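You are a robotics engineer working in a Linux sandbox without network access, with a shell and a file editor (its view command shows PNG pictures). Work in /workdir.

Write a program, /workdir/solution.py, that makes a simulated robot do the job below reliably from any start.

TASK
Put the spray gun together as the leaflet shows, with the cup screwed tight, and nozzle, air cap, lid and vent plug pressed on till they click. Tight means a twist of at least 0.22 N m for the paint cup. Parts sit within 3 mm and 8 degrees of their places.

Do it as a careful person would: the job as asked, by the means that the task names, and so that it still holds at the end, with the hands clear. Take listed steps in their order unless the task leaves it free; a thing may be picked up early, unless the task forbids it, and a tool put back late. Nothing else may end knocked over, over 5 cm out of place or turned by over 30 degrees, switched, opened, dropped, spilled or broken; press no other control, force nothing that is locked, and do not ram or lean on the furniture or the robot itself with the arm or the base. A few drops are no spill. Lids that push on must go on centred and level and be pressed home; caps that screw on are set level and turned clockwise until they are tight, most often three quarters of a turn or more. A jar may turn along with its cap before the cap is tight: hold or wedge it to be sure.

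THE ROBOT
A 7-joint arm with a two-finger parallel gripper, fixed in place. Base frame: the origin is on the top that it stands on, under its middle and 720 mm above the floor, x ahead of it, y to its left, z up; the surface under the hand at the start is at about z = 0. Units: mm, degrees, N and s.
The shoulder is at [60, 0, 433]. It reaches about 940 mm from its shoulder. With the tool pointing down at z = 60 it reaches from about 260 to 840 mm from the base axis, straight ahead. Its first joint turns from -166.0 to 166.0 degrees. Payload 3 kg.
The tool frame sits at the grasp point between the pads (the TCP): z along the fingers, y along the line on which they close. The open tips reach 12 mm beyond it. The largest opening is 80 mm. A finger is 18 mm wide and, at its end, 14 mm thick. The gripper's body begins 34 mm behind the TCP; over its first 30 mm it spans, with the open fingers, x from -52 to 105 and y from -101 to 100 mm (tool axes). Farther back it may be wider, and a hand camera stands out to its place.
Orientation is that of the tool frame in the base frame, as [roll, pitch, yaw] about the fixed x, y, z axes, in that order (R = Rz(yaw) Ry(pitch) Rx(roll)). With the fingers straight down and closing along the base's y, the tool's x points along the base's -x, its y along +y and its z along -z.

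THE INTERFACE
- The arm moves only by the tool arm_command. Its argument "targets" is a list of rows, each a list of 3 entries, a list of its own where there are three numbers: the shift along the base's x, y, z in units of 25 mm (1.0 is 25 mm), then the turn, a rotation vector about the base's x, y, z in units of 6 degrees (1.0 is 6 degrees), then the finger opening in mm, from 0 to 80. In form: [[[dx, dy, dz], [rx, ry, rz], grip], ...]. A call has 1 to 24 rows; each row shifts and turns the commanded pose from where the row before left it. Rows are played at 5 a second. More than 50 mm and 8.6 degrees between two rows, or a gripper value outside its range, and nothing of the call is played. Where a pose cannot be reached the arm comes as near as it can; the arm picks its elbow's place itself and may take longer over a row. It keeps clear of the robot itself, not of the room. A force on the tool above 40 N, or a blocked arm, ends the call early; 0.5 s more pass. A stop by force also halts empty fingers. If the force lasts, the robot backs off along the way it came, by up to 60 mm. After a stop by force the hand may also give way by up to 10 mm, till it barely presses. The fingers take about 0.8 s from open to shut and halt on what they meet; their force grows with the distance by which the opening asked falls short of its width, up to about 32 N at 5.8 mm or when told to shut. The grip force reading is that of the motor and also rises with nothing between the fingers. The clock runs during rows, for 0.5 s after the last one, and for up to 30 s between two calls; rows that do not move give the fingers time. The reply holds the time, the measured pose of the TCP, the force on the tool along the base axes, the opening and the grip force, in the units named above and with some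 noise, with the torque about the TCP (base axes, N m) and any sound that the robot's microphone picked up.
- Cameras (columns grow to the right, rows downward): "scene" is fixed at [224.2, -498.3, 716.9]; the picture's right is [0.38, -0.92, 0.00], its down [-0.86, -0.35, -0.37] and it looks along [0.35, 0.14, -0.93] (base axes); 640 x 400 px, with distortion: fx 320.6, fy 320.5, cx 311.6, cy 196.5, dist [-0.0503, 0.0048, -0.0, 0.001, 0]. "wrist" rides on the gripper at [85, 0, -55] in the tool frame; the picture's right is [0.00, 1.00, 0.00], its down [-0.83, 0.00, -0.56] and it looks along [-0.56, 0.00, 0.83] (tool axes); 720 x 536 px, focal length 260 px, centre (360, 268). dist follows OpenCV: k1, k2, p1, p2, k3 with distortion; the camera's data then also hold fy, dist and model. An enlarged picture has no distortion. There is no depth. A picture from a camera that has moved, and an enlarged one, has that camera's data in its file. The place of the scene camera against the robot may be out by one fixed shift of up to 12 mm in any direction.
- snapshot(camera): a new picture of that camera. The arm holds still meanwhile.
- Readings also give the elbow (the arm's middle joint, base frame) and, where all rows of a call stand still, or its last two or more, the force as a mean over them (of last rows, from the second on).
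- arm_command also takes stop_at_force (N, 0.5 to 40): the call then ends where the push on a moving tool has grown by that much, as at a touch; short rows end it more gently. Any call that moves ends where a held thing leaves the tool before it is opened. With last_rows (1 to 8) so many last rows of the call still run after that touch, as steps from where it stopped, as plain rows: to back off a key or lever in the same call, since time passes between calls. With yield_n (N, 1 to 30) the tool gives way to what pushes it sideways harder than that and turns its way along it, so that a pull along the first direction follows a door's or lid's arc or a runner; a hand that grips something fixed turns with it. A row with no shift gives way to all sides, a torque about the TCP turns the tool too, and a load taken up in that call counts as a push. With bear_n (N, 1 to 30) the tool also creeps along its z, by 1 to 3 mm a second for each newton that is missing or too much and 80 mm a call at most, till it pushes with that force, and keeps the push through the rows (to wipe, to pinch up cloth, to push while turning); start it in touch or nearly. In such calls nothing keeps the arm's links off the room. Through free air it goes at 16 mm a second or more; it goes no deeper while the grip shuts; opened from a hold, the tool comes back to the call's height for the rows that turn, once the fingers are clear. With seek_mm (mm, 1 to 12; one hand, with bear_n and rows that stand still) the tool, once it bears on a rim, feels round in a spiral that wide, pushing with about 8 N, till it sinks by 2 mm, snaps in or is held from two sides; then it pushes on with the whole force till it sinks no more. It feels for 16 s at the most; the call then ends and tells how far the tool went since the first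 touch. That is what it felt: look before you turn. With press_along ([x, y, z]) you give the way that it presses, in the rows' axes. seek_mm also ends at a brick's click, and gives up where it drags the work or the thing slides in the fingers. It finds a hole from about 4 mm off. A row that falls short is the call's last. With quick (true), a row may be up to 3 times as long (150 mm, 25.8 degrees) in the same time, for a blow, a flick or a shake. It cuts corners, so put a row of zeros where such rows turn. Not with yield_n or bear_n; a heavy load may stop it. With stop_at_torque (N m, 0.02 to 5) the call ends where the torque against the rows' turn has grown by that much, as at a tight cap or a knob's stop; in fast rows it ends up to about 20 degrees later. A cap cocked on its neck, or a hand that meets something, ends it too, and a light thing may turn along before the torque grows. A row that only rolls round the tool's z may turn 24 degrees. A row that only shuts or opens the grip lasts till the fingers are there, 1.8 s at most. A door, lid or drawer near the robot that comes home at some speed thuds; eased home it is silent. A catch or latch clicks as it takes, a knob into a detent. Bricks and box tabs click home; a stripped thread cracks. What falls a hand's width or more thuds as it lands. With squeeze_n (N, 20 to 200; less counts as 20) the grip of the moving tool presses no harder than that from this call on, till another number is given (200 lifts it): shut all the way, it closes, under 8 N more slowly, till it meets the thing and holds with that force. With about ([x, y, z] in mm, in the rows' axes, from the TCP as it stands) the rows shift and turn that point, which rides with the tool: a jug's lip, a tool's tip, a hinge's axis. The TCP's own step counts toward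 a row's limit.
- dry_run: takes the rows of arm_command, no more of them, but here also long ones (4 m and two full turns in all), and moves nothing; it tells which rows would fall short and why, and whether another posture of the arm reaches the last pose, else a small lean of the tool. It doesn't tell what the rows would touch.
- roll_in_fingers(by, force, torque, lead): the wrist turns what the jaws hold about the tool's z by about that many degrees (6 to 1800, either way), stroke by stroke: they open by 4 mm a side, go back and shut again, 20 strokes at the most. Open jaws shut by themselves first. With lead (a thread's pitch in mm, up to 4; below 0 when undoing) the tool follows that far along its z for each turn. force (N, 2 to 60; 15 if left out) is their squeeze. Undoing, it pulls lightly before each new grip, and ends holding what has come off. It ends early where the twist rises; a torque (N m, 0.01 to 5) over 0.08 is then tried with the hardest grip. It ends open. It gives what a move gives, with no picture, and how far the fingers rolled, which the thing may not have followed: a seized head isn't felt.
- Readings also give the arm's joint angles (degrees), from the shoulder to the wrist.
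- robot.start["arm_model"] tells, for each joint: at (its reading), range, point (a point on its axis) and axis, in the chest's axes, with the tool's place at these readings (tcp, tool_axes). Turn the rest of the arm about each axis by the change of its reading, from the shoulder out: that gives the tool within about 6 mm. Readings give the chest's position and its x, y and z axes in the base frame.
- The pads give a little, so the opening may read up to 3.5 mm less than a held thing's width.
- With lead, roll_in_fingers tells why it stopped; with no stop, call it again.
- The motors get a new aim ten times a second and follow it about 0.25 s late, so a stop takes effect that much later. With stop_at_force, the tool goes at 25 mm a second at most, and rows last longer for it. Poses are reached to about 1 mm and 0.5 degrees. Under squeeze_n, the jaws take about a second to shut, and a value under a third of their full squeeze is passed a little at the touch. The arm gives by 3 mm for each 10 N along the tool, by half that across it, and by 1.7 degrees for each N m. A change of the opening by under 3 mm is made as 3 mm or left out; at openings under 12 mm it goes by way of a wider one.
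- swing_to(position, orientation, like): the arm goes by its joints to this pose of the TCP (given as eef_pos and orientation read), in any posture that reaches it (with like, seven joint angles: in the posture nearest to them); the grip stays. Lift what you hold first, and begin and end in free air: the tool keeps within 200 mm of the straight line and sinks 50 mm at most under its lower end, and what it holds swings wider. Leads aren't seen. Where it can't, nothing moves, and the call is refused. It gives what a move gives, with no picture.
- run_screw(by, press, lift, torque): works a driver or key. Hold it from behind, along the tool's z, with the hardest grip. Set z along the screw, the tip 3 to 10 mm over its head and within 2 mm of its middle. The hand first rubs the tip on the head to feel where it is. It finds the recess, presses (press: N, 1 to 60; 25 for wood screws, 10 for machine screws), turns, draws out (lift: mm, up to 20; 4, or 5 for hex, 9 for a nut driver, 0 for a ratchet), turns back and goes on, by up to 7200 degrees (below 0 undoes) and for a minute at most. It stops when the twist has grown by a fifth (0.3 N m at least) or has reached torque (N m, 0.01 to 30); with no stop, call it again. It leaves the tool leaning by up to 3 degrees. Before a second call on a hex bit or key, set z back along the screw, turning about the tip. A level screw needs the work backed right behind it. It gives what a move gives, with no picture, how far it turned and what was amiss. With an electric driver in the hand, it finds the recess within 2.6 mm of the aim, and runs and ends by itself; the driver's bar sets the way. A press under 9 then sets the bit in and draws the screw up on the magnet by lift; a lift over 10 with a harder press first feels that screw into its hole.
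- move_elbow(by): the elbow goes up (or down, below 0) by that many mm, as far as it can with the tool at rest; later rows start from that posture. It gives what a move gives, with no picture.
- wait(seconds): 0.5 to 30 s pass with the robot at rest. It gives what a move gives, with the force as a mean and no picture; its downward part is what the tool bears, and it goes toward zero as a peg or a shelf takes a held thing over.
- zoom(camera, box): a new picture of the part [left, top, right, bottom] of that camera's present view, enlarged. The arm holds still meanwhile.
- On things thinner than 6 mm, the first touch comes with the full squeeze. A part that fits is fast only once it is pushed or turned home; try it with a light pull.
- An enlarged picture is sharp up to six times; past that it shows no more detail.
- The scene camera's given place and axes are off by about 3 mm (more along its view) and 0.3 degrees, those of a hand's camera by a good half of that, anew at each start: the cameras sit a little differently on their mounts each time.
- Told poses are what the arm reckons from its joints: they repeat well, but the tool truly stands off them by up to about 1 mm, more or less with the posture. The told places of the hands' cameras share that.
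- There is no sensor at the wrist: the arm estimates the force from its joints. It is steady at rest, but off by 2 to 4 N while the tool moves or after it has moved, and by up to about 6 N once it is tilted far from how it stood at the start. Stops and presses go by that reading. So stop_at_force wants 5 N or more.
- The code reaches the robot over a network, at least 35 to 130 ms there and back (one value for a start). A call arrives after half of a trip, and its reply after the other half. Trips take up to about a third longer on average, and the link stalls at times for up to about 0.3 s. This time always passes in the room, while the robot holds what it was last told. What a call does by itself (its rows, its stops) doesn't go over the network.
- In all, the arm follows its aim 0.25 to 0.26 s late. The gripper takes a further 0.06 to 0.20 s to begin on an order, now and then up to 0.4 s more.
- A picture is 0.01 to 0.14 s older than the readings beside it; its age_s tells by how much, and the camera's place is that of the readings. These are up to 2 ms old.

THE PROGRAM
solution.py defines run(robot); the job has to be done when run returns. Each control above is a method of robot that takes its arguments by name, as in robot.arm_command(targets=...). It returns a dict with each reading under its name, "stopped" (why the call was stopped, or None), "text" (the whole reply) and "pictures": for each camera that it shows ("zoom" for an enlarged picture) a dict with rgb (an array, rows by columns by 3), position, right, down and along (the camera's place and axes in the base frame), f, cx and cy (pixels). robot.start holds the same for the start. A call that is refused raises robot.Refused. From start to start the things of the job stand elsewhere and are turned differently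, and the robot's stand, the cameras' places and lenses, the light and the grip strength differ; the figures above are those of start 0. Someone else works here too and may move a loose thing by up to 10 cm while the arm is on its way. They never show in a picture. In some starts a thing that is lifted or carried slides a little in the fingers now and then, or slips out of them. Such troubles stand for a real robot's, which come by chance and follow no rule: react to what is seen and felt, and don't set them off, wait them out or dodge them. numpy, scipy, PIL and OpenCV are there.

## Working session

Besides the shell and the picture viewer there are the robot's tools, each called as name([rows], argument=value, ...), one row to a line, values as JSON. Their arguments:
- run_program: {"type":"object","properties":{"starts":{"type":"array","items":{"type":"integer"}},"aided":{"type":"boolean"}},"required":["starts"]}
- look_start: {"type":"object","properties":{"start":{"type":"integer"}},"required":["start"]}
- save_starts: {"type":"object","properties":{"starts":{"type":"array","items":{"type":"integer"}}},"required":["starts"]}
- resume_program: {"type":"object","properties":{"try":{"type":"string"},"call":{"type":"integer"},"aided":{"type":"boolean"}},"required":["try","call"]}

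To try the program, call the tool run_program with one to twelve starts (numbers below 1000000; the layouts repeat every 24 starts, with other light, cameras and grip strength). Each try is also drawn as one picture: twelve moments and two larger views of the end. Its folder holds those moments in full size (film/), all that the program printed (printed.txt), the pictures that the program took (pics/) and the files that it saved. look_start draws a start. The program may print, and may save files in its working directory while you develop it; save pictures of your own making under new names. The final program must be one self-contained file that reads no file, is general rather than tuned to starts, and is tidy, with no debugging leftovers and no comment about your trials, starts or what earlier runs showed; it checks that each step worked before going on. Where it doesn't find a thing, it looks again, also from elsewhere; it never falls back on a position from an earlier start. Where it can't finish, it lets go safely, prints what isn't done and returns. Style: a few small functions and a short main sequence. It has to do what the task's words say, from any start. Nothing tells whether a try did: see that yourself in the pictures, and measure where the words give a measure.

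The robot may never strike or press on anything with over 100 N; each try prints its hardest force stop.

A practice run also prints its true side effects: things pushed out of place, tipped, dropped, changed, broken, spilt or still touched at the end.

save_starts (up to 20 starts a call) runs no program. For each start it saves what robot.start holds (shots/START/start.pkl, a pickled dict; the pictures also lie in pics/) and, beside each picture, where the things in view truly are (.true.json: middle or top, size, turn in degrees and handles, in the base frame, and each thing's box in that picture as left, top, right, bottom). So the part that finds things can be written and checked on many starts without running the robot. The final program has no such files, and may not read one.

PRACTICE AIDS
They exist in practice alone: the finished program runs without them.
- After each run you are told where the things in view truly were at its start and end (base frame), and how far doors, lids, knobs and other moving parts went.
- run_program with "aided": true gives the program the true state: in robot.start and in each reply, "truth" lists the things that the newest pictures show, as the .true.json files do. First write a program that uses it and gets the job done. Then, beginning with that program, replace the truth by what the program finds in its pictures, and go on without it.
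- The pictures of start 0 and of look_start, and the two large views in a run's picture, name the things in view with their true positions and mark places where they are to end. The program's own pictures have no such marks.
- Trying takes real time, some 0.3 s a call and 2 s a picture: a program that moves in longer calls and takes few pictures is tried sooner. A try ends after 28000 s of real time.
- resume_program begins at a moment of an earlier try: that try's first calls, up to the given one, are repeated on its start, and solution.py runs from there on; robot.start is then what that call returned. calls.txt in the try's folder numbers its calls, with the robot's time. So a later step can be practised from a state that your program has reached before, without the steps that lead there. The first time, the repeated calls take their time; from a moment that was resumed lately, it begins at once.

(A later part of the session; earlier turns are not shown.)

```bash
cd /workdir; cat src/35_picture.py src/36_shapes.py src/37_models.py src/38_bench.py src/45_finding.py
```

```text
# ---------------------------------------------------------------- pictures

TABLE_COLOUR = np.array([192.0, 176.0, 136.0])


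def hand_blocks(tool, opening):
    """The parts of the hand that its camera sees."""
    blocks = [box(tool, (-22, -105, -100), (22, 105, -33))]
    for side in (BASE, spin(Z, 180)):
        finger = tool @ side @ shift((0, opening / 2, 0))
        blocks += [box(finger, (-9.4, -0.3, -7.6), (9.4, 15.5, 12.4)),
                   box(finger @ shift((0, 9, -7)) @ spin(X, 25), (-11.5, -1, -40), (11.5, 11, 4))]
    return blocks


class Picture:
    """A picture without distortion, and the camera that took it."""

    def __init__(self, shot):
        self.rgb, self.f, self.centre = np.ascontiguousarray(shot["rgb"]), shot["f"], np.array([shot["cx"], shot["cy"]])
        self.pose = frame(shot["position"], shot["along"], np.array(shot["right"]))
        self.tool, self.opening, self.table_colour = None, 0.0, TABLE_COLOUR
        if "dist" in shot:
            lens = np.array([[self.f, 0, shot["cx"]], [0, self.f, shot["cy"]], [0, 0, 1]])
            self.rgb = cv2.undistort(self.rgb, lens, np.array(shot["dist"], float))

    @property
    def eye(self):
        return self.pose[:3, 3]

    def project(self, points):
        seen = local(self.pose, points)
        return self.f * seen[..., :2] / np.maximum(seen[..., 2:], 1.0) + self.centre

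    def rays(self, pixels):
        flat = (np.asarray(pixels, float) - self.centre) / self.f
        return unit(np.concatenate([flat, np.ones_like(flat[..., :1])], -1) @ self.pose[:3, :3].T)

    def at_height(self, pixels, z):
        rays = self.rays(pixels)
        return self.eye + rays * (z - self.eye[2]) / np.minimum(rays[..., 2:], -1e-3)

    @cached_property
    def smooth(self):
        return cv2.GaussianBlur(16 * np.sqrt(self.rgb.astype(np.float32) + 4), (0, 0), 1.0)

    def likeness(self, shades, shrink=1.0):
        """How well each pixel obeys the rules of one of the shades, from -1 to 1."""
        small = cv2.resize(cv2.GaussianBlur(self.rgb, (0, 0), 0.7), None, fx=1 / shrink, fy=1 / shrink, interpolation=cv2.INTER_AREA)
        red, green, blue = np.moveaxis(np.log((small + 8.0) / (self.table_colour + 8.0)), 2, 0)
        tones = np.dstack([red - green, blue - green, green, np.ones_like(green)])
        return np.max([(tones @ np.transpose(rules)).min(2) for rules in shades], 0).clip(-1, 1).astype(np.float32)

    def hidden(self, points, covers=()):
        """Which points lie behind the robot's own hand or behind one of the blocks."""
        return shadowed(self.eye, points, list(covers) + ([] if self.tool is None else hand_blocks(self.tool, self.opening)))

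    def shows(self, points, covers=()):
        return self.holds(self.project(points), 12) & ~self.hidden(points, covers)

    def holds(self, pixels, border=2):
        return ((pixels > border) & (pixels < np.array(self.rgb.shape[1::-1]) - 1 - border)).all(-1)


# ---------------------------------------------------------------- shapes, and fitting them to pictures

class Lathe:
    """A solid of revolution about the z axis of its pose, given by the (radius, height) corners of its outline."""

    CELL = 0.1

    def __init__(self, outline, pose=BASE):
        self.outline, self.pose = np.array(outline, float), pose
        self.low = self.outline[:, 1].min() - 1
        corners = (self.outline - [0, self.low]) / self.CELL
        self.section = np.zeros(corners.max(0).astype(int)[::-1] + 10, np.uint8)
        cv2.fillPoly(self.section, [corners.round().astype(np.int32)], 1)
        self.section = cv2.erode(self.section, np.ones((5, 5), np.uint8)) > 0

    def at(self, pose):
        other = copy(self)
        other.pose = pose @ self.pose
        return other

    def contains(self, points):
        p = local(self.pose, points)
        rows = np.clip((p[..., 2] - self.low) / self.CELL, 0, self.section.shape[0] - 1).astype(int)
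        columns = np.minimum(np.hypot(p[..., 0], p[..., 1]) / self.CELL, self.section.shape[1] - 1).astype(int)
        return self.section[rows, columns]

    def surface(self, spacing):
        """Points all over it."""
        rings = np.vstack([np.linspace(a, b, int(norm(b - a) / spacing) + 2) for a, b in zip(self.outline, self.outline[1:])])
        angles = [np.linspace(0, 2 * np.pi, int(2 * np.pi * radius / spacing) + 2) for radius, _ in rings]
        return carry(self.pose, np.vstack([np.column_stack([radius * np.cos(a), radius * np.sin(a), 0 * a + height])
                                           for (radius, height), a in zip(rings, angles)]))

    def edges(self, eye):
        """Points on the circles at the corners and on the limbs seen from the eye, and their tangents."""
        x, y, z = local(self.pose, eye)
        points, tangents = [], []
        for radius, height in self.outline[self.outline[:, 0] > 0]:
            angles = np.linspace(0, 2 * np.pi, 12 + 4 * int(radius / 1.3), endpoint=False)
            points.append(np.column_stack([radius * np.cos(angles), radius * np.sin(angles), 0 * angles + height]))
            tangents.append(np.column_stack([-np.sin(angles), np.cos(angles), 0 * angles]))
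        for (r0, h0), (r1, h1) in zip(self.outline, self.outline[1:]):
            cosine = (r0 + (r1 - r0) * (z - h0) / (h1 - h0)) / np.hypot(x, y) if h1 - h0 > 1.7 else 1
            if abs(cosine) < 1:
                for angle in np.arctan2(y, x) + np.array([-1, 1]) * np.arccos(cosine):
                    ends = np.array([[r * np.cos(angle), r * np.sin(angle), h] for r, h in ((r0, h0), (r1, h1))])
                    points.append(np.linspace(*ends, int((h1 - h0) / 1.3) + 2)[1:-1])
                    tangents.append(np.tile(unit(ends[1] - ends[0]), (len(points[-1]), 1)))
        return carry(self.pose, np.vstack(points)), np.vstack(tangents) @ self.pose[:3, :3].T


class Shape:
    """A rigid thing: lathes and straight edges that can be seen, and blocks and screens (lathes) that only hide them."""

    def __init__(self, lathes=(), lines=(), blocks=(), screens=()):
        self.lathes, self.lines, self.blocks, self.screens = lathes, np.array(lines, float), blocks, screens
        self.middle = carry(lathes[0].pose, Z * lathes[0].outline[:, 1].mean()) if lathes else self.lines.mean((0, 1))

    def contains(self, points):
        inside = np.zeros(points.shape[:-1], bool)
        for lathe in (*self.lathes, *self.screens):
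            inside |= lathe.contains(points)
        for block in self.blocks:
            inside |= block_distance(block, points.reshape(-1, 3)).reshape(inside.shape) < 0
        return inside

    def in_sight(self, points, eye):
        """Which points of its surface the eye can see."""
        sight = points[:, None] + unit(eye - points)[:, None] * np.cumsum(np.linspace(0.3, 3.0, 60))[:, None]
        return ~self.contains(sight).any(1)

    def edges(self, eye):
        """The points and tangents of the edges that the eye can see."""
        found = [lathe.edges(eye) for lathe in self.lathes]
        found += [(np.linspace(a, b, 10), np.tile(unit(b - a), (10, 1))) for a, b in self.lines]
        points, tangents = (np.vstack(column) for column in zip(*found))
        seen = self.in_sight(points, eye)
        return points[seen], tangents[seen]


def edge_evidence(picture, shape, pose, reach, covers):
    """Look across each visible edge of the shape for steps in colour, up to reach mm away.

    Gives how each edge point moves across its edge with the pose, and the offsets (mm) and strengths of the steps.
    """
    points, tangents = shape.edges(local(pose, picture.eye))
    points, tangents = carry(pose, points), tangents @ pose[:3, :3].T
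    pixels = picture.project(points)
    run = picture.project(points + 0.1 * tangents) - pixels
    scale = picture.f / norm(points - picture.eye)
    keep = picture.holds(pixels, 4) & (norm(run) > 0.03 * scale) & ~picture.hidden(points, covers)
    points, pixels, run, scale = points[keep], pixels[keep], unit(run[keep]), scale[keep]
    if not len(points):
        return np.zeros((0, 6)), np.zeros((0, 3)), np.zeros((0, 3)), scale
    across = run[:, ::-1] * [1, -1]
    half = int(reach * scale.mean()) + 4
    spots = (pixels[:, None, None] + np.arange(-half, half + 1)[:, None, None] * across[:, None, None]
             + np.linspace(-1, 1, 5)[:, None] * np.clip(0.4 * scale, 1, 3)[:, None, None, None] * run[:, None, None])
    spots = spots.reshape(len(points), -1, 2).astype(np.float32)
    colours = cv2.remap(picture.smooth, spots, None, cv2.INTER_LINEAR, borderMode=cv2.BORDER_REPLICATE)
    colours = colours.reshape(len(points), -1, 5, 3).mean(2)
    steps = norm(colours[:, 2:] - colours[:, :-2])
    before, here, after = steps[:, :-2], steps[:, 1:-1], steps[:, 2:]
    peaks = np.where((here > before) & (here >= after), here, 0)
    offsets = np.arange(2 - half, half - 1) + 0.5 * (after - before) / np.maximum(2 * here - before - after, 1e-6)
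    best = np.argsort(-peaks, axis=1)[:, :3]
    offsets, peaks = np.take_along_axis(offsets, best, 1), np.take_along_axis(peaks, best, 1)
    slopes = np.column_stack([((picture.project(points + 0.1 * axis) - pixels) * across).sum(1) for axis in (X, Y, Z)])
    slopes /= 0.1 * scale[:, None]
    slopes = np.hstack([slopes, np.radians(np.cross(points - pose[:3, 3], slopes))])
    return slopes, offsets / scale[:, None], peaks ** 2 / (peaks ** 2 + 8.0 ** 2), scale


def fit(shape, guess, pictures, slack, reach=3.0, covers=(), size_doubt=0.03, axes=BASE):
    """The pose near the guess at which the shape's edges lie on those in the pictures, and the share that do.

    slack is how far the guess may be off: along the x, y, z of axes in mm, then about them in degrees. In each
    picture the shape may seem larger or smaller by size_doubt, so that its size says little about its distance.
    """
    sights = np.array([carry(guess, shape.middle) - picture.eye for picture in pictures]) * size_doubt
    prior = block_diag(*(axes[:3, :3] / np.square(part) @ axes[:3, :3].T for part in (slack[:3], slack[3:])), np.eye(len(pictures)))
    pose, sizes, share = guess, np.zeros(len(pictures)), 0.0
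    for width in reach * np.array([1, 0.6, 0.35, 0.2, 0.1]):
        evidence = [edge_evidence(picture, shape, shift(size * sight) @ pose, max(1.5 * width, 0.8), covers)
                    for picture, size, sight in zip(pictures, sizes, sights)]
        slopes, offsets, strengths, scales = (np.concatenate(column) for column in zip(*evidence))
        if len(slopes) < 12:
            return pose, 0.0
        own_picture = np.repeat(np.eye(len(pictures)), [len(found[0]) for found in evidence], axis=0)
        slopes = np.hstack([slopes, own_picture * (slopes[:, :3] @ sights.T)])
        sigma = np.maximum(0.5 * width, np.hypot(0.12, 0.6 / scales))[:, None]
        gone, step = np.concatenate([*difference(guess, pose), sizes]), np.zeros(len(prior))
        for _ in range(5):
            votes = strengths * np.exp(-0.5 * ((offsets - (slopes @ step)[:, None]) / sigma) ** 2)
            weights = votes / (votes.sum(1, keepdims=True) + 0.15) / sigma ** 2 / 10
            step = np.linalg.solve(slopes.T * weights.sum(1) @ slopes + prior,
                                   slopes.T @ (weights * offsets).sum(1) - prior @ gone)
        pose, sizes = moved(pose, step[:3], step[3:6]), sizes + step[6:]
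        misses = (offsets - (slopes @ step)[:, None]) / np.hypot(0.25, 0.8 / scales)[:, None]
        share = (strengths * np.exp(-0.5 * misses ** 2)).max(1).mean()
    return pose, share


# ---------------------------------------------------------------- the gun and the finger pads

# The gun's frame: origin on the table under the inlet, x along the barrel to the nose, z up.
BARREL = frame((0, 0, 125), X, Y)
GUN = Shape(
    [Lathe([(0, -97.5), (6.9, -97.5), (7.9, -96.5), (7.9, -77.5), (10.8, -77.5), (11.8, -76.5), (11.8, 30.7),
            (17.3, 30.7), (17.3, 37.5), (13.45, 37.5), (13.45, 44.9), (12.45, 45.9), (6.3, 45.9), (5.25, 44.9),
            (5.25, 37.8), (0, 37.8)], BARREL),
     Lathe([(0, 125), (13.75, 125), (13.75, 146.3), (9.4, 146.3), (9.4, 158.6), (7.9, 160.1), (6.1, 160.1),
            (6.1, 140), (0, 140)])],
    blocks=[rod(BASE, (23.5, 0, 125), (29.5, 0, 125), 21.5), rod(BASE, (-47, 0, 125), (-47, -26, 125), 7.5),
            box(BASE, (-92, -3.5, 150), (-58, 3.5, 162)), box(BASE, (-68, -3.5, 135), (-58, 3.5, 162)),
            box(BASE, (-72, -11, 60), (-42, 11, 118))])

# The edges of one dark finger pad that the hand camera sees, with y from the pad's face.
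PAD_EDGES = np.array([[(8.77, 1.2, 9.3), (8.77, 7.5, 9.3)], [(8.77, 1, -5.64), (8.77, 7.5, -5.64)],
                      [(-8.77, 0.7, -5.64), (-8.77, 7, -5.64)], [(8.77, 9.29, 8), (8.77, 9.29, -4)],
                      [(7, 8.17, -5.64), (-6, 8.17, -5.64)], [(-8.77, -0.05, -4.5), (-8.77, -0.05, 0)]])


def mount_from_pads(picture):
    """The true place of the camera on the tool, from a picture of the two pads, and how well they fit."""
    pad = PAD_EDGES + [0, picture.opening / 2, 0]
    tool, picture.tool = picture.tool, None
    seen, share = fit(Shape(lines=np.vstack([pad, pad * [1, -1, 1]])), tool, [picture], (3, 3, 3, 0.17, 0.17, 0.17), 7, size_doubt=0)
    picture.tool = tool
    return inverse(seen) @ picture.pose, share


# ---------------------------------------------------------------- the bench round the gun

def gun_blocks(gun):
    blocks = [rod(gun @ BARREL, (0, 0, start), (0, 0, end), radius) for start, end, radius in
              ((-98, 30, 12), (23.5, 30, 21.5), (30, 37.5, 17.4), (37.5, 46, 13.5))]
    return blocks + [
        rod(gun, (0, 0, 125), (0, 0, 146.3), 14), rod(gun, (0, 0, 146), (0, 0, 160), 9.5),
        rod(gun, (-47, 0, 125), (-47, -26, 125), 8), box(gun, (-94, -4, 135), (-57, 4, 163)),
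        box(gun @ shift((-56, 0, 120)) @ spin(Y, 14), (-14, -11, -92), (14, 11, 0)),
        box(gun, (-38, -5, 50), (-17, 5, 115)), box(gun, (-96, -19, 0), (-60, 16, 34))]


def fixture_blocks(gun):
    """The gun's foot plate, the jig with its peg and the tray with its rails."""
    blocks = [box(gun, (-123, -40, 0), (37, 40, 5)), box(gun, (-350, -80, 0), (-190, 40, 18)),
              rod(gun, (-270, -55, 18), (-270, -55, 26), 12.5), rod(gun, (-270, -55, 26), (-270, -55, 35), 8),
              box(gun, (175, -55, 0), (325, 15, 18))]
    blocks += [rod(gun, (x, y, 5), (x, y, 9), 6) for x in (-111, 26) for y in (-30, 30)]
    return blocks + [box(gun, (200, -31, 18), (230, -9, 21)), box(gun, (270, -35, 18), (310, -5, 21))]


class Bench:
    """The gun and the fixed things round it."""

    def __init__(self, room, gun):
        self.gun = gun = frame(gun[:3, 3] * [1, 1, 0], Z, gun[:3, 0])
        self.fixtures = fixture_blocks(gun)
        room.things.update(gun=gun_blocks(gun), fixtures=self.fixtures, wall=[box(gun, (-2000, 435, 0), (2000, 900, 2000))])

    def on_table(self, points):
        p = local(self.gun, points)
        return (np.abs(p[..., 0] - 10) < 670) & (p[..., 1] > -395) & (p[..., 1] < 430)

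    def height_under(self, point):
        """The height of the table, or of the fixture on it, at a point."""
        tops = [block.pose[2, 3] + block.half[2] for block in self.fixtures
                if block_distance(block, [(point[0], point[1], block.pose[2, 3])])[0] < 0]
        return max(tops, default=0.0) + 0.5


def leaflet_blocks(foot):
    return [box(foot @ spin(X, -27), (-216, -5, -5), (216, 25, 303)), box(foot, (-216, 120, 0), (216, 205, 255)),
            box(foot, (-216, 60, 0), (216, 130, 125))]


# ---------------------------------------------------------------- finding things in pictures

# The shades of each thing. A shade obeys rules that weigh (redness, blueness, lightness, 1) against the table.
COLOURS = {
    "gun": [[(-3, 3, 0, -2.2), (0, 6, 0, -2.2)]],
    "leaflet": [[(0, 16, -2.5, -1.2), (0, 0, 4, 3.6)]],
    "nozzle": [[(0, -8, 1.8, -3.0), (-16, -8, 0, -0.2), (7, 1.8, 0, 1.0)]],
    "air cap": [[(4, 2, 0, -3.2)]],
    "strainer": [[(0, -6, 0, -2.4), (-9, -3, 0, -0.6), (6, 0, 0, 1.2)]],
    "seal": [[(-8, 0, 0, -1.6), (3.3, -10, 0, 0.6)]],
    "cup": [[(0, 18, -3.5, -1.3), (0, 0, 3, 2.7), (6, 0, 0, 2.0)]],
    "sieve": [[(10, 5, 0, -1.6), (-4, 0, 0, 6.0)], [(0, -12, 3.5, -2.8), (12, 2.5, 0, -0.8)]],
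    "lid": [[(0, 9, -2, -1.6), (0, 0, -4, -2.2), (5, 0, 0, 1.7), (-5, 0, 0, 2.2)]],
    "vent plug": [[(-8, 0, 0, -2.0), (-3.3, 10, 0, -0.4), (0, -8, 0, 3.6)]]}
Sighting = namedtuple("Sighting", "score pose share", defaults=[0.0])


def coloured(picture, part, shape, pose):
    """The share of a part's visible surface that has its colour in the picture."""
    points = shape.lathes[0].surface(part.radius / 6)
    points = carry(pose, points[shape.in_sight(points, local(pose, picture.eye))])
    columns, rows = picture.project(points[picture.shows(points)]).astype(int).T
    return (picture.likeness(COLOURS[part.name])[rows, columns] > 0).sum() / max(len(rows), 1)


def match_outline(likeness, pixels):
    """Slide the area that the pixels fill over a likeness map; gives the best agreement and the shift to it."""
    rim, slide = 3, 12
    corner = pixels.min(0).round().astype(int) - rim
    spots = pixels.round().astype(int) - corner
    inside = np.zeros(spots.max(0)[::-1] + rim + 1, np.uint8)
    inside[spots[:, 1], spots[:, 0]] = 1
    inside = cv2.morphologyEx(inside, cv2.MORPH_CLOSE, np.ones((2, 2), np.uint8), anchor=(0, 0))
    around = cv2.dilate(inside, np.ones((2 * rim - 1, 2 * rim - 1), np.uint8)) - inside
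    template = (0.55 * inside / inside.sum() - 0.45 * around / around.sum()).astype(np.float32)
    move = np.array([[1, 0, slide - corner[0]], [0, 1, slide - corner[1]]], float)
    window = cv2.warpAffine(likeness, move, np.array(inside.shape[::-1]) + 2 * slide)
    _, best, _, where = cv2.minMaxLoc(cv2.matchTemplate(window, template, cv2.TM_CCORR))
    return best, np.array(where) - slide


def colour_matches(picture, name, cloud, size, poses, height_at, free, shrink):
    """Lay a thing in the given poses over the patches of its colour; for each patch, its best sightings.

    cloud is its coloured surface, size its rough radius; height_at gives the height of what it would rest on.
    """
    likeness = picture.likeness(COLOURS[name], shrink)
    likeness *= cv2.resize(free.astype(np.float32), likeness.shape[::-1], interpolation=cv2.INTER_AREA)
    patches = cv2.GaussianBlur(np.maximum(likeness, 0), (0, 0), 6)
    rows, columns = np.nonzero((patches == cv2.dilate(patches, np.ones((15, 15)))) & (patches > 0.07))
    found = []
    for k in np.argsort(-patches[rows, columns])[:7]:
        patch, matches = (np.array([columns[k], rows[k]]) + 0.5) * shrink - 0.5, []
        for pose in poses:
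            points = carry(pose, cloud)
            middle = points.mean(0)
            offset = picture.at_height(patch, height_at(patch, middle[2]) + middle[2]) - middle
            if not 3 < picture.f * size / norm(offset + middle - picture.eye) / shrink < 40:
                break
            score, slid = match_outline(likeness, (picture.project(points + offset) + 0.5) / shrink - 0.5)
            pixel = patch + slid * shrink
            offset = picture.at_height(pixel, height_at(pixel, middle[2]) + middle[2]) - middle
            matches.append(Sighting(score, shift(offset) @ pose))
        found.append(sorted(matches, key=lambda match: -match.score))
    return sorted((matches for matches in found if matches), key=lambda matches: -matches[0].score)


def pixel_grid(picture, step=4):
    columns, rows = np.meshgrid(*(np.arange(step / 2, size, step) for size in picture.rgb.shape[1::-1]))
    return np.dstack([columns, rows])


def gun_sightings(picture):
    """The places and headings at which the gun may stand in a picture, the likeliest first."""
    handle = carry(shift((-56, 0, 120)) @ spin(Y, 14), grid(np.arange(-13, 14, 2), (-10, 0, 10), np.arange(-90, 0, 2)))
    cloud = np.vstack([lathe.surface(2.0) for lathe in GUN.lathes] + [handle])
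    cloud = cloud[(cloud[:, 0] > -78) & (cloud[:, 0] < 38) & (cloud[:, 2] < 147)]
    pixels = pixel_grid(picture)
    free = picture.rays(pixels)[..., 2] < -0.25
    shrink = max(1.0, picture.f / norm(picture.at_height(np.array(picture.rgb.shape[1::-1]) / 2, 110) - picture.eye) / 0.5)
    poses = [spin(Z, angle) for angle in range(0, 360, 10)]
    return colour_matches(picture, "gun", cloud, 30, poses, lambda pixel, height: 0.0, free, shrink)


def alike(one, other):
    return (abs(one[2, 2] - other[2, 2]) < 0.01 and angle_between(one[:3, 0], other[:3, 0]) < 40)


def confirmed(matches, shape, picture, slack, reach, covers=()):
    """The sighting that does best when its colour match is joined by a fit of its edges."""
    tried = []
    for match in matches:
        if match.score > matches[0].score - 0.15 and len(tried) < 9 and not any(alike(match.pose, other.pose) for other in tried):
            tried.append(match)
    fitted = [(match.score, *fit(shape, match.pose, [picture], slack, reach, covers)) for match in tried]
    return max((Sighting((score + 2 * share) / 3, pose, share) for score, pose, share in fitted), key=lambda seen: seen.score)


def part_sightings(picture, part, bench, covers):
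    """The poses in which a part may lie on the bench in a picture, the likeliest first."""
    pixels = pixel_grid(picture)
    points = picture.at_height(pixels, 35.0).reshape(-1, 3)
    free = (bench.on_table(points) & ~picture.hidden(points, covers)).reshape(pixels.shape[:2])
    if not free.any():
        return []
    size = 0.75 * np.hypot(part.radius, part.length / 2)
    shrink = max(1.0, picture.f * size / np.median(norm(points[free.ravel()] - picture.eye)) / 11)
    cloud = part.shape.lathes[0].surface(size / 16)
    cloud = cloud[cloud[:, 2] < 22.1] if part is CAP else cloud
    poses = [spin(Z, angle) @ rest for rest in part.rests for angle in range(0, 360 if abs(rest[2, 2]) < 0.99 else 1, 15)]

    def height_at(pixel, middle):
        return next(z for z in (26, 18, 5, 0) if bench.height_under(picture.at_height(pixel, z + middle)) >= z)

    found = colour_matches(picture, part.name, cloud, size, poses, height_at, free, shrink)
    found = [confirmed(matches, part.shape, picture, (3, 3, 0.5, 2, 2, 8), 0.3 * size, covers)
             for matches in found[:3] if matches[0].score > 0.3]
    return sorted(found, key=lambda seen: -seen.score)


LEAFLET_SLOPE = spin(X, -27)


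def find_leaflet(picture, gun):
    """The pose of the middle of the leaflet's foot, from its white edges against the table, and how well they match."""
    pixels = pixel_grid(picture)
    free = ~picture.hidden(picture.at_height(pixels, 0.0).reshape(-1, 3)).reshape(pixels.shape[:2])
    likeness = picture.likeness(COLOURS["leaflet"]) * cv2.resize(free.astype(np.float32), picture.rgb.shape[1::-1])
    edge = np.vstack([grid(np.linspace(-200, 200, 24), [0], [4]), grid([-210, 210], [0], np.linspace(15, 150, 8))])
    inward = np.where(edge[:, 2:] < 5, Z, -np.sign(edge[:, :1]) * X)
    points = carry(LEAFLET_SLOPE, np.array([edge + 6 * inward, edge - 7 * inward]))
    spots = grid(np.arange(-200, 201, 6), np.arange(60, 330, 4), [0])
    best = Sighting(-1.0, gun)
    for angle in range(-24, 25, 2):
        placed = carry(gun, spots[:, None, None] + carry(spin(Z, angle), points))
        pixels = picture.project(placed).reshape(len(spots), -1, 2).astype(np.float32)
        inside, outside = np.split(cv2.remap(likeness, pixels, None, cv2.INTER_LINEAR), 2, axis=1)
        scores = (inside - outside).mean(1) / 2
        if scores.max() > best.score:
            best = Sighting(scores.max(), gun @ shift(spots[scores.argmax()]) @ spin(Z, angle))
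    return best
```

```bash
cd /workdir; cat dev/hooks.py dev/lg.sh dev/ed.py dev/sh.py; cat tmp/t1.py; cat dev/lib.py
```

```text
# ================= dev hooks (not in the final program)
import pickle,time,functools,sys
np.set_printoptions(precision=2,suppress=True,linewidth=200)
FULL={'nozzle':'fluid nozzle','air cap':'air cap','strainer':'paint strainer','seal':'cup seal','cup':'paint cup','sieve':'cup sieve','lid':'cup lid','vent plug':'vent plug'}
_S=dict(n=0,job=None,calls=0,fits=[],depth=0,truth={},clock=0,log=None)
_print=print
def log(*a):
    if _S['log'] is None: _S['log']=open('log.txt','w')
    _print('%4d %5.0f'%(_S['calls'],_S['clock']),' '*_S['depth'],*a,file=_S['log'],flush=True)
def print(*a,**k): log('>>>',*a); _print(*a,**k) if not str(a[0]).endswith('is on.') else None
def dif(a,b): return np.concatenate(difference(a,b))
def keep(name,p,**kw):
    d={k:v for k,v in p.__dict__.items() if k!='smooth'}; d['rgb']=cv2.imencode('.png',d['rgb'])[1]; d.update(kw); pickle.dump(d,open(name+'.pkl','wb'))
def show(name,p,items):
    im=(255*(p.rgb/255.)**0.8).astype(np.uint8).copy()
    for k,(shape,pose) in enumerate(items):
        P,T=shape.edges(local(pose,p.eye)); P=carry(pose,P); ok=~p.hidden(P)
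        for (x,y) in p.project(P[ok]):
            if abs(x)<5000 and abs(y)<5000: cv2.circle(im,(int(x*16),int(y*16)),20,[(255,0,255),(0,255,0),(0,255,255)][k%3],-1,cv2.LINE_AA,4)
    _S['n']+=1; n='v%03d_%s'%(_S['n'],name.replace(' ','')); cv2.imwrite(n+'.jpg',im[:,:,::-1])
    j=_S['job']; keep(n,p,items=[pose for _,pose in items],gun=j.bench.gun if j.bench else None,mounted={q.name:v for q,v in j.mounted.items()},loose={q.name:v for q,v in j.loose.items()},leaflet=j.room.things.get('leaflet') and [tuple(b) for b in j.room.things['leaflet']]); return n
_SKIP=('stops so far','mean force',"joints allow a turn about the tool's z of",'clock','eef_pos','orientation','ft_force','wrist_torque','gripper_width','grasp_force','joint angles','elbow','chest position','chest axes','truth')
def _call(self,control,_f=Arm.call,**kw):
    try: r=_f(self,control,**kw)
    except Trouble as e:
        log('REFUSED',np.degrees(self.posture),self.pose[:3,3],{k:np.array(v) for k,v in kw.items() if k!='targets'}); raise
    finally: _S['calls']+=1
    if control=='swing_to': log('   swing',np.array(kw['like']).round(),'got',(np.degrees(self.posture)-kw['like']).round())
    _S['clock']=r.get('clock',_S['clock'])
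    for t in r.get('truth',[]) or []: _S['truth'][t['name']]=t
    extra=[l[:160] for l in r.get('text','').splitlines() if l.split(':')[0] not in _SKIP and not l.startswith('stopped')] if control not in('zoom','snapshot') else []
    opts={k:v for k,v in kw.items() if k not in('targets','press_along','position','like','orientation','box','camera')}
    if control!='arm_command' and control not in('zoom','snapshot','swing_to') or extra or r.get('stopped') or 'bear_n' in kw:
        j=_S['job']; G=j.bench.gun if j and j.bench else BASE
        log('  .',control,opts,'at',local(G,self.pose[:3,3]),'F',self.force@G[:3,:3],'w',self.width,r.get('stopped') or '',extra)
    return r
Arm.call=_call
def _pic(self,points=None,_f=Arm.picture):
    _S['pic']=p=_f(self,points); return p
Arm.picture=_pic
def _init(self,robot,_f=Job.__init__): _f(self,robot); _S['job']=self
Job.__init__=_init
def _fit(shape,guess,*a,_f=fit,**k):
    r=_f(shape,guess,*a,**k); _S['fits'].append((shape,guess,*r)); return r
fit=_fit
def coloured(*a,_f=coloured):
    _S['col']=r=_f(*a); return r
def wrap(name,after=None):
    f=globals()[name]
    def g(*a,**k):
        t=time.process_time(); n=len(_S['fits']); j=_S['job']; held=j.arm.held; loose=dict(j.loose)
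        if after is None: log(name,*[x.name for x in a if isinstance(x,Part)])
        _S['depth']+=1
        try: r=f(*a,**k)
        finally: _S['depth']-=1
        if after: log(name,*after(r,a,_S['fits'][n:],dict(held=held,loose=loose)),'%.1fs'%(time.process_time()-t))
        return r
    globals()[name]=g
def _tr(part,pose):
    t=_S['truth'].get(FULL[part.name]); return ('err',part.middle(pose)-t['centre']) if t else ()
def _best(F): return max(F,key=lambda f:f[3])
def _gl(p): return local(_S['job'].bench.gun,p)
def _plans(r,a,F,o):
    pl=r[0][0]; return a[1].name,'MOVE' if r[1] else 'direct','c%.1f lean %.0f tilt %.0f open %.0f'%(pl.cost,np.degrees(np.arctan2(-pl.held[0,2],-pl.held[2,2])),angle_between(pl.tool[:3,2],-Z),pl.opening-a[1].width),'held',pl.held[:3,3],'at',_gl(a[1].middle(a[0].loose[a[1]])).round()
for n in 'take close_on lay_down put_on screw_tight get_clear survey'.split(): wrap(n)
wrap('calibrate_camera',lambda r,a,F,o:(['%.2f'%f[3] for f in F],dif(a[0].told_mount,a[0].mount)))
wrap('find_gun',lambda r,a,F,o:(r[:3,3],sorted(['%.2f'%f[3] for f in F])[::-1][:5],show('gun',_S['pic'],[(GUN,r)])))
wrap('measure_gun',lambda r,a,F,o:(dif(*F[-1][1:3]),'%.2f'%F[-1][3]))
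wrap('find_leaflet',lambda r,a,F,o:('%.2f'%r.score,_gl(r.pose[:3,3]),a[0].table_colour,show('leaflet',a[0],[])))
wrap('part_sightings',lambda r,a,F,o:(a[1].name,[('%.2f/%.2f'%(s.score,s.share),_gl(a[1].middle(s.pose)).round().tolist(),round(float(angle_between(s.pose[:3,2],Z)))) for s in r]))
wrap('identify',lambda r,a,F,o:(show('survey',a[1],[(p.shape,a[0].loose[p]) for p in a[2] if p in a[0].loose]),[p.name for p in a[2] if p not in a[0].loose]))
wrap('best_sighting',lambda r,a,F,o:(show('close'+a[1].name,a[2],[(a[1].shape,r.pose)]),))
wrap('choose_taking',_plans)
wrap('look_before_taking',lambda r,a,F,o:(dif(o['loose'][a[1]],a[0].loose[a[1]]),'%.2f'%_best(F)[3],*_tr(a[1],a[0].loose[a[1]]),show('pre'+a[1].name,_S['pic'],[(a[1].shape,a[0].loose[a[1]])])))
wrap('look_in_hand',lambda r,a,F,o:(r,dif(o['held'],a[0].arm.held),'%.2f'%F[0][3],'%.2f'%_best(F)[3] if len(F)>1 else '','w',a[0].arm.width,*_tr(a[0].arm.part,a[0].arm.pose@a[0].arm.held),show('hand'+a[0].arm.part.name,_S['pic'],[(a[0].arm.part.shape,_best(F)[2])])))
wrap('look_at_seat',lambda r,a,F,o:(_gl(F[-1][2][:3,3]),'%.2f'%F[-1][3],show('seat'+a[1].name,r[1],[(F[-1][0],F[-1][2])]) if a[0].arm.part else ''))
wrap('look_on_gun',lambda r,a,F,o:(r if r is None else r[:3,3],'%.2f'%_best(F[1:])[3],'col %.2f'%_S['col'],'HELD' if a[0].arm.part else '','tilt %.1f'%angle_between(_best(F[1:])[2][:3,2],a[0].seat(a[1])[:3,2]),_gl(_S['truth'][FULL[a[1].name]]['centre'])-carry(a[1].seat.pose,Z*a[1].length/2) if _S['truth'] else '',show('on'+a[1].name,_S['pic'],[(_best(F[1:])[0],_best(F[1:])[2]),(F[0][0],F[0][2])])))
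wrap('feel_in',lambda r,a,F,o:(r,))
wrap('press_home',lambda r,a,F,o:(r,a[0].arm.heard))
#!/bin/bash
# lg.sh RUNGLOB [grep pattern]
for d in /workdir/runs/$1*; do echo "== $(basename $d)"; grep -v "part_sightings\|   swing \|^ *[0-9]* *[0-9]* *\(survey\|take\|close_on\|put_on\)" $d/log.txt | grep -E "${2:-.}" | sed 's/stopped in row [0-9]*: //; s/; the commanded pose is now the measured one//; s/it sank and bears again, or is held from two sides/SANK/; s/the tool went since the first touch/went/; s/arm_command //; s/the force on the tool changed by as much.*tool got/FSTOP/; s/(the readings are from after the stop)//; s/  */ /g; s/\[ /[/g' | cut -c1-${3:-220}; done
def sub(f,a,b,n=1):
    f='/workdir/'+(f if '/' in f else __import__('glob').glob('/workdir/src/'+f+'*')[0][9:])
    s=open(f).read(); assert a in s,(f,a); open(f,'w').write(s.replace(a,b) if n==0 else s.replace(a,b,n))
def between(f,a,b,new):
    f='/workdir/'+(f if '/' in f else __import__('glob').glob('/workdir/src/'+f+'*')[0][9:])
    s=open(f).read(); i=s.index(a); j=s.index(b,i+1) if b else len(s); open(f,'w').write(s[:i]+new+s[j:])
import sys,glob,cv2,numpy as np
d,pat,cols,w=sys.argv[1],sys.argv[2],int(sys.argv[3]),int(sys.argv[4])
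fs=sorted(sum((glob.glob(f'/workdir/runs/{d}*/{p}') for p in pat.split(',')),[])); h=int(w*536/720); L=[]
for f in fs:
    if not f.endswith(('jpg','png')): continue
    c=cv2.resize(cv2.imread(f),(w,h),interpolation=cv2.INTER_AREA); t=f.split('/')[3].split('start')[1]+' '+f.split('/')[-1][:-4]
    cv2.putText(c,t,(3,13),0,0.45,(0,0,0),3); cv2.putText(c,t,(3,13),0,0.45,(0,255,255),1); L.append(c)
print(len(L))
while len(L)%cols: L.append(L[0]*0)
cv2.imwrite('/workdir/tmp/a.png',np.vstack([np.hstack(L[i:i+cols]) for i in range(0,len(L),cols)]))
exec(open('/workdir/dev/lib.py').read())
def setup(i):
    G=MOUNTS[i][1]; room=Room((224,-498,717)); arm=Arm.__new__(Arm); arm.room=room; arm.posture=np.radians([0,0,0,100,0,80,-45]); arm.width=80; arm.part=None
    bench=Bench(room,G); room.things['leaflet']=leaflet_blocks(LEAF[i]); G=bench.gun
    for p in PARTS: room.things[p.name]=p.blocks(tpose(i,p))
    return G,room,arm,bench
def desc(p,pl,pose):
    lean=np.degrees(np.arctan2(-pl.held[0,2],-pl.held[2,2])); g=pl.tool@pl.held
    return 'c%.1f l%.0f t%.0f o%.0f sk%.0f off%.0f'%(pl.cost,lean,angle_between(pl.tool[:3,2],-Z),pl.opening-p.width,angle_between(g[:3,2],pose[:3,2]),norm(carry(g,Z*sum(p.band[:2])/2)-carry(pose,Z*sum(p.band[:2])/2)))
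if __name__=='__main__':
  for i in map(int,sys.argv[1:]):
    G,room,arm,bench=setup(i)
    out=[]; T=time.time()
    for p in PARTS:
        pose=tpose(i,p); t=time.time(); plans=plan_taking(arm,p,pose,seat_goal(p,G@p.seat.pose))
        if not plans or plans[0].cost>6.5:
            o=p.name+' '+(desc(p,plans[0],pose) if plans else 'NONE')
            rest=min(p.rests,key=lambda r:abs(r[2,2]-pose[2,2]))
            plans=plan_taking(arm,p,pose,table_goal(room,bench,p,rest),True)
            o+=' move: '+(desc(p,plans[0],pose) if plans else 'NONE')
            if not plans:
                _,r2,a2,b2=setup(i); plans=plan_taking(a2,p,pose,table_goal(r2,b2,p,rest),True); o+=' early: '+(desc(p,plans[0],pose) if plans else 'NONE')
            out.append(o+' %.0fs'%(time.time()-t))
        room.things[p.name]=p.blocks(G@p.seat.pose)
    print(i,'%.0fs'%(time.time()-T),' | '.join(out),flush=True)
import glob,pickle,os,sys,time
for _f in sorted(glob.glob('/workdir/src/*.py'))+['/workdir/dev/truthtab.py']:
    exec(compile(open(_f).read(),_f,'exec'))
np.set_printoptions(precision=2,suppress=True,linewidth=200)
def loadpic(f):
    d=pickle.load(open(f,'rb')); p=Picture.__new__(Picture); p.__dict__.update(d)
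    if p.rgb.ndim<3: p.rgb=cv2.imdecode(p.rgb,1)
    return p
def pic(i,name): return loadpic(f'/workdir/data/{i}/{name}.pkl')
def gun_true(i): return shift(TRUTH[i]['O'])@spin(Z,TRUTH[i]['a'])
FULL={'nozzle':'fluid nozzle','cap':'air cap','strainer':'paint strainer','seal':'cup seal','cup':'paint cup','sieve':'cup sieve','lid':'cup lid','plug':'vent plug'}
def sheet(ims,cols,w,out='/workdir/tmp/a.png',labels=None):
    h=int(w*536/720); L=[]
    for k,im in enumerate(ims):
        if im.ndim==2: im=np.dstack([im]*3)
        c=cv2.resize(np.ascontiguousarray(im[:,:,::-1]),(w,h),interpolation=cv2.INTER_AREA)
        cv2.putText(c,str(labels[k] if labels else k),(3,13),0,0.45,(0,0,0),3); cv2.putText(c,str(labels[k] if labels else k),(3,13),0,0.45,(0,255,255),1); L.append(c)
    while len(L)%cols: L.append(L[0]*0)
    cv2.imwrite(out,np.vstack([np.hstack(L[i:i+cols]) for i in range(0,len(L),cols)]))
def overlay(p,items,covers=(),gamma=1.0,up=1):
    im=(255*(p.rgb/255.)**gamma).astype(np.uint8).copy()
    if up>1: im=cv2.resize(im,None,fx=up,fy=up,interpolation=cv2.INTER_CUBIC)
    for k,(shape,pose) in enumerate(items):
        P,T=shape.edges(local(pose,p.eye)); P=carry(pose,P); ok=~p.hidden(P,covers)
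        for (x,y) in (p.project(P[ok])+0.5)*up-0.5:
            if abs(x)<5000 and abs(y)<5000: cv2.circle(im,(int(x*16),int(y*16)),20,[(255,0,255),(0,255,0),(0,255,255)][k%3],-1,cv2.LINE_AA,4)
    return im
if os.path.exists('/workdir/data/mounts.pkl'): MOUNTS=pickle.load(open('/workdir/data/mounts.pkl','rb'))
def cpic(i,name):
    p=pic(i,name); p.pose=p.tool@MOUNTS[i][0]; return p
def wire(p,blocks,im=None,col=(255,0,255),gamma=0.8):
    if im is None: im=(255*(p.rgb/255.)**gamma).astype(np.uint8).copy()
    for b in blocks:
        if b.round:
            a=np.linspace(0,2*np.pi,25); L=[np.column_stack([np.cos(a),np.sin(a),0*a+s])*b.half for s in(-1,1)]
        else:
            C=grid([-1,1],[-1,1],[-1,1]); L=[np.array([c,d])*b.half for c in C for d in C if (c!=d).sum()==1 and c.sum()<d.sum()]
        for l in L:
            W=carry(b.pose,l)
            if local(p.pose,W)[:,2].min()>5: cv2.polylines(im,[(p.project(W)*16).astype(np.int32)],False,col,1,cv2.LINE_AA,4)
    return im
SHORT=dict(zip(PARTS,'nozzle cap strainer seal cup sieve lid plug'.split()))
def true_pose(part,c,yaw,tilt):
    z=Z if tilt<45 else heading(yaw+(-90 if part is NOZZLE else 180))
    P=frame(c,z,np.cross(Z,z) if tilt>=45 else X); return P@shift((0,0,-part.length/2))
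def tpose(i,part):
    c,yaw,tilt=TRUTH[i]['T'][FULL[SHORT[part]]]; P=true_pose(part,c,yaw-90*(part is PLUG and i in (2,9,16,21)),tilt)
    base={NOZZLE:18,CAP:18}.get(part,max(z for z in (0,5,18,26) if z<carry(P,part.skin)[:,2].min()+2)); return shift(Z*(base-carry(P,part.skin)[:,2].min()))@P
def leaflet_true(i):
    c,yaw,_=TRUTH[i]['T']['spray gun leaflet']; return shift((c[0],c[1],0))@spin(Z,yaw)
def scatter(sets,xr,yr,size=(760,760)):
    im=np.full((size[1],size[0],3),255,np.uint8); f=lambda x,y:(((x-xr[0])/(xr[1]-xr[0])*size[0]),((yr[1]-y)/(yr[1]-yr[0])*size[1]))
    for x in np.arange(np.ceil(xr[0]*2)/2,xr[1],0.5): a=int(f(x,0)[0]); im[:,a]=220; cv2.putText(im,'%.1f'%x,(a+2,size[1]-5),0,0.4,(0,0,0))
    for y in np.arange(np.ceil(yr[0]*2)/2,yr[1],0.5): a=min(int(f(0,y)[1]),size[1]-1); im[a]=220; cv2.putText(im,'%.1f'%y,(2,a-2),0,0.4,(0,0,0))
    for (x,y,c) in sets:
        a,b=f(x,y); ok=(a>0)&(a<size[0]-2)&(b>0)&(b<size[1]-2); im[b[ok].astype(int),a[ok].astype(int)]=c[::-1]; im[b[ok].astype(int)+1,a[ok].astype(int)]=c[::-1]
    return im
def table_colour(p,G):
    px=p.project(carry(G,grid(np.arange(-450,450,15),np.arange(-280,120,15),[0]))); px=px[p.holds(px)].astype(int); return np.median(p.rgb[px[:,1],px[:,0]],0)
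_tc={}
def cpic(i,name):
    p=pic(i,name); p.pose=p.tool@MOUNTS[i][0]
    if i not in _tc: _tc[i]=table_colour(pic(i,'survey0'),MOUNTS[i][1])
    p.table_colour=_tc[i]; return p
if os.path.exists('/workdir/data/leaflets.pkl'): LEAF=pickle.load(open('/workdir/data/leaflets.pkl','rb'))
```

```bash
cd /workdir; grep -n "REFUSED\|swing\|>>>" runs/023_start1/log.txt | cut -c1-330 | tail -40
```

```text
2:   3     1      swing [  1.   3.  12. 124.   5.  77.  11.] got [ 13.  -0. -13.   0.   1.  -0.  -0.]
4:   6     4     swing [ -0.   6.   8. 108.   2.  90.   7.] got [ 1. -0. -1. -0.  0. -0. -0.]
6:   9     8      swing [ -10.    4.   24.  154.   -4.   23. -117.] got [ 9. -0. -9. -0.  1.  0. -1.]
9:  19    19      swing [ 22.  17.  -1. 106.  27.  64.  67.] got [-1. -0.  1. -0. -0.  0.  0.]
19:  22    22      swing [-13. -28.  -7. 154.   2.  78.  11.] got [ 0. -0. -0.  0.  0. -0. -0.]
22:  25    28       swing [ -4.  19.  -4. 147.   3.  48.  23.] got [ 0.  0. -0. -0.  0.  0.  0.]
29:  28    32      swing [-33.  22.  11. 162. -94.  12.  27.] got [ 1. -0. -1.  0. -0. -1.  0.]
34:  45    54      swing [-20.  27.  16. 138.  15.  59. -65.] got [-0. -0.  0.  0.  0. -0. -0.]
44:  66    78      swing [-26.  -1.  -0. 159.   2.  53. -50.] got [-2. -0.  2.  0. -0.  0. -0.]
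45:  67    81      swing [-20.   8.  22. 165. -23.   8. -21.] got [ 1. -0. -1.  0. -1.  0.  1.]
51:  81   102  >>> The nozzle is on.
55:  82   102      swing [ -14.   30.  -28.  158. -109.  -15.   23.] got [ 1.  0. -1.  1.  2. -0. -2.]
60:  98   125   REFUSED [ -10.1   30.2  -32.2  160.6 -101.6  -16.3   15.6] [248.3 -85.6  93.6] {'position': array([380.51,  28.29, 128.71]), 'like': array([-18.71,  13.99,  21.01, 162.64,  10.54,  12.04, -53.  ]), 'orientation': array([ 169.6 ,   -0.71, -135.34])}
61:  99   125  >>> Trouble with the air cap: swing_to was refused: it found no way there; nothing moved.
65: 101   126   REFUSED [ -10.1   30.2  -32.2  160.6 -101.6  -16.3   15.6] [248.3 -85.6  93.6] {'position': array([380.59,  28.32, 128.66]), 'like': array([-14.1 ,  13.69,  17.7 , 162.29,  15.99,  12.7 , -57.  ]), 'orientation': array([ 169.29,   -0.67, -135.39])}
66: 102   126  >>> Trouble with the air cap: swing_to was refused: it found no way there; nothing moved.
70: 104   127   REFUSED [ -10.1   30.2  -32.2  160.6 -101.6  -16.3   15.6] [248.3 -85.6  93.6] {'position': array([380.64,  28.36, 128.6 ]), 'like': array([-14.92,  13.77,  18.31, 162.19,  15.8 ,  12.94, -57.  ]), 'orientation': array([ 169.03,   -0.64, -135.4 ])}
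71: 105   127  >>> Trouble with the air cap: swing_to was refused: it found no way there; nothing moved.
75: 107   128   REFUSED [ -10.1   30.2  -32.2  160.6 -101.6  -16.3   15.6] [248.3 -85.6  93.6] {'position': array([380.68,  28.41, 128.58]), 'like': array([-14.48,  13.75,  17.97, 162.17,  15.94,  12.97, -57.  ]), 'orientation': array([ 169.07,   -0.7 , -135.44])}
76: 108   128  >>> Trouble with the air cap: swing_to was refused: it found no way there; nothing moved.
80: 110   130   REFUSED [ -10.1   30.2  -32.2  160.6 -101.6  -16.3   15.6] [248.3 -85.6  93.6] {'position': array([380.71,  28.45, 128.53]), 'like': array([-14.91,  13.8 ,  18.31, 162.18,  15.74,  12.93, -57.  ]), 'orientation': array([ 169.04,   -0.64, -135.33])}
81: 111   130  >>> Trouble with the air cap: swing_to was refused: it found no way there; nothing moved.
85: 113   131   REFUSED [ -10.1   30.2  -32.2  160.6 -101.6  -16.3   15.6] [248.3 -85.6  93.6] {'position': array([380.75,  28.47, 128.5 ]), 'like': array([-15.59,  13.86,  18.82, 162.08,  15.58,  13.18, -57.  ]), 'orientation': array([ 168.79,   -0.62, -135.35])}
86: 114   131  >>> Trouble with the air cap: swing_to was refused: it found no way there; nothing moved.
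90: 116   132   REFUSED [ -10.1   30.2  -32.2  160.6 -101.6  -16.3   15.6] [248.3 -85.6  93.6] {'position': array([380.77,  28.5 , 128.47]), 'like': array([-15.83,  13.89,  19.01, 162.08,  15.44,  13.16, -57.  ]), 'orientation': array([ 168.77,   -0.59, -135.27])}
91: 117   132  >>> Trouble with the air cap: swing_to was refused: it found no way there; nothing moved.
93: 117   132  >>> Stopped, as the air cap would not go on. Not done: air cap, strainer, seal, cup, sieve, lid, vent plug.
95: 118   132      swing [ 35.  18. -33. 137. -84. -11.  39.] got [ 3.  0. -3.  1.  3. -1. -3.]
96: 118   135   REFUSED [ 38.2  18.2 -35.8 137.7 -81.1 -11.8  36.4] [566.2 127.1 238.8] {'position': array([436.99, 474.44,  56.67]), 'like': array([ 38.5 ,  48.32,  11.38, 113.92,  -1.29,  10.64,  47.  ]), 'orientation': array([168.77,  -0.59, 179.86])}
97: 119   135   REFUSED [ 38.2  18.2 -35.8 137.7 -81.1 -11.8  36.4] [566.2 127.1 238.8] {'position': array([436.56, 477.25,  56.67]), 'like': array([ 35.06,  49.39,  14.69, 110.32,  -0.3 ,  18.92,  15.  ]), 'orientation': array([ 168.77,   -0.59, -150.14])}
98: 120   135   REFUSED [ 38.2  18.2 -35.8 137.7 -81.1 -11.8  36.4] [566.2 127.1 238.8] {'position': array([435.97, 471.79,  56.67]), 'like': array([ 46.14,  47.37,   4.26, 116.04,  -4.12,   5.77,  83.  ]), 'orientation': array([168.77,  -0.59, 149.86])}
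99: 121   135   REFUSED [ 38.2  18.2 -35.8 137.7 -81.1 -11.8  36.4] [566.2 127.1 238.8] {'position': array([434.78, 479.46,  56.67]), 'like': array([ 35.02,  50.43,  15.1 , 105.99,  -1.87,  28.06, -13.  ]), 'orientation': array([ 168.77,   -0.59, -120.14])}
100: 122   135  >>> The hand could not be parked: swing_to was refused: it found no way there; nothing moved.
```

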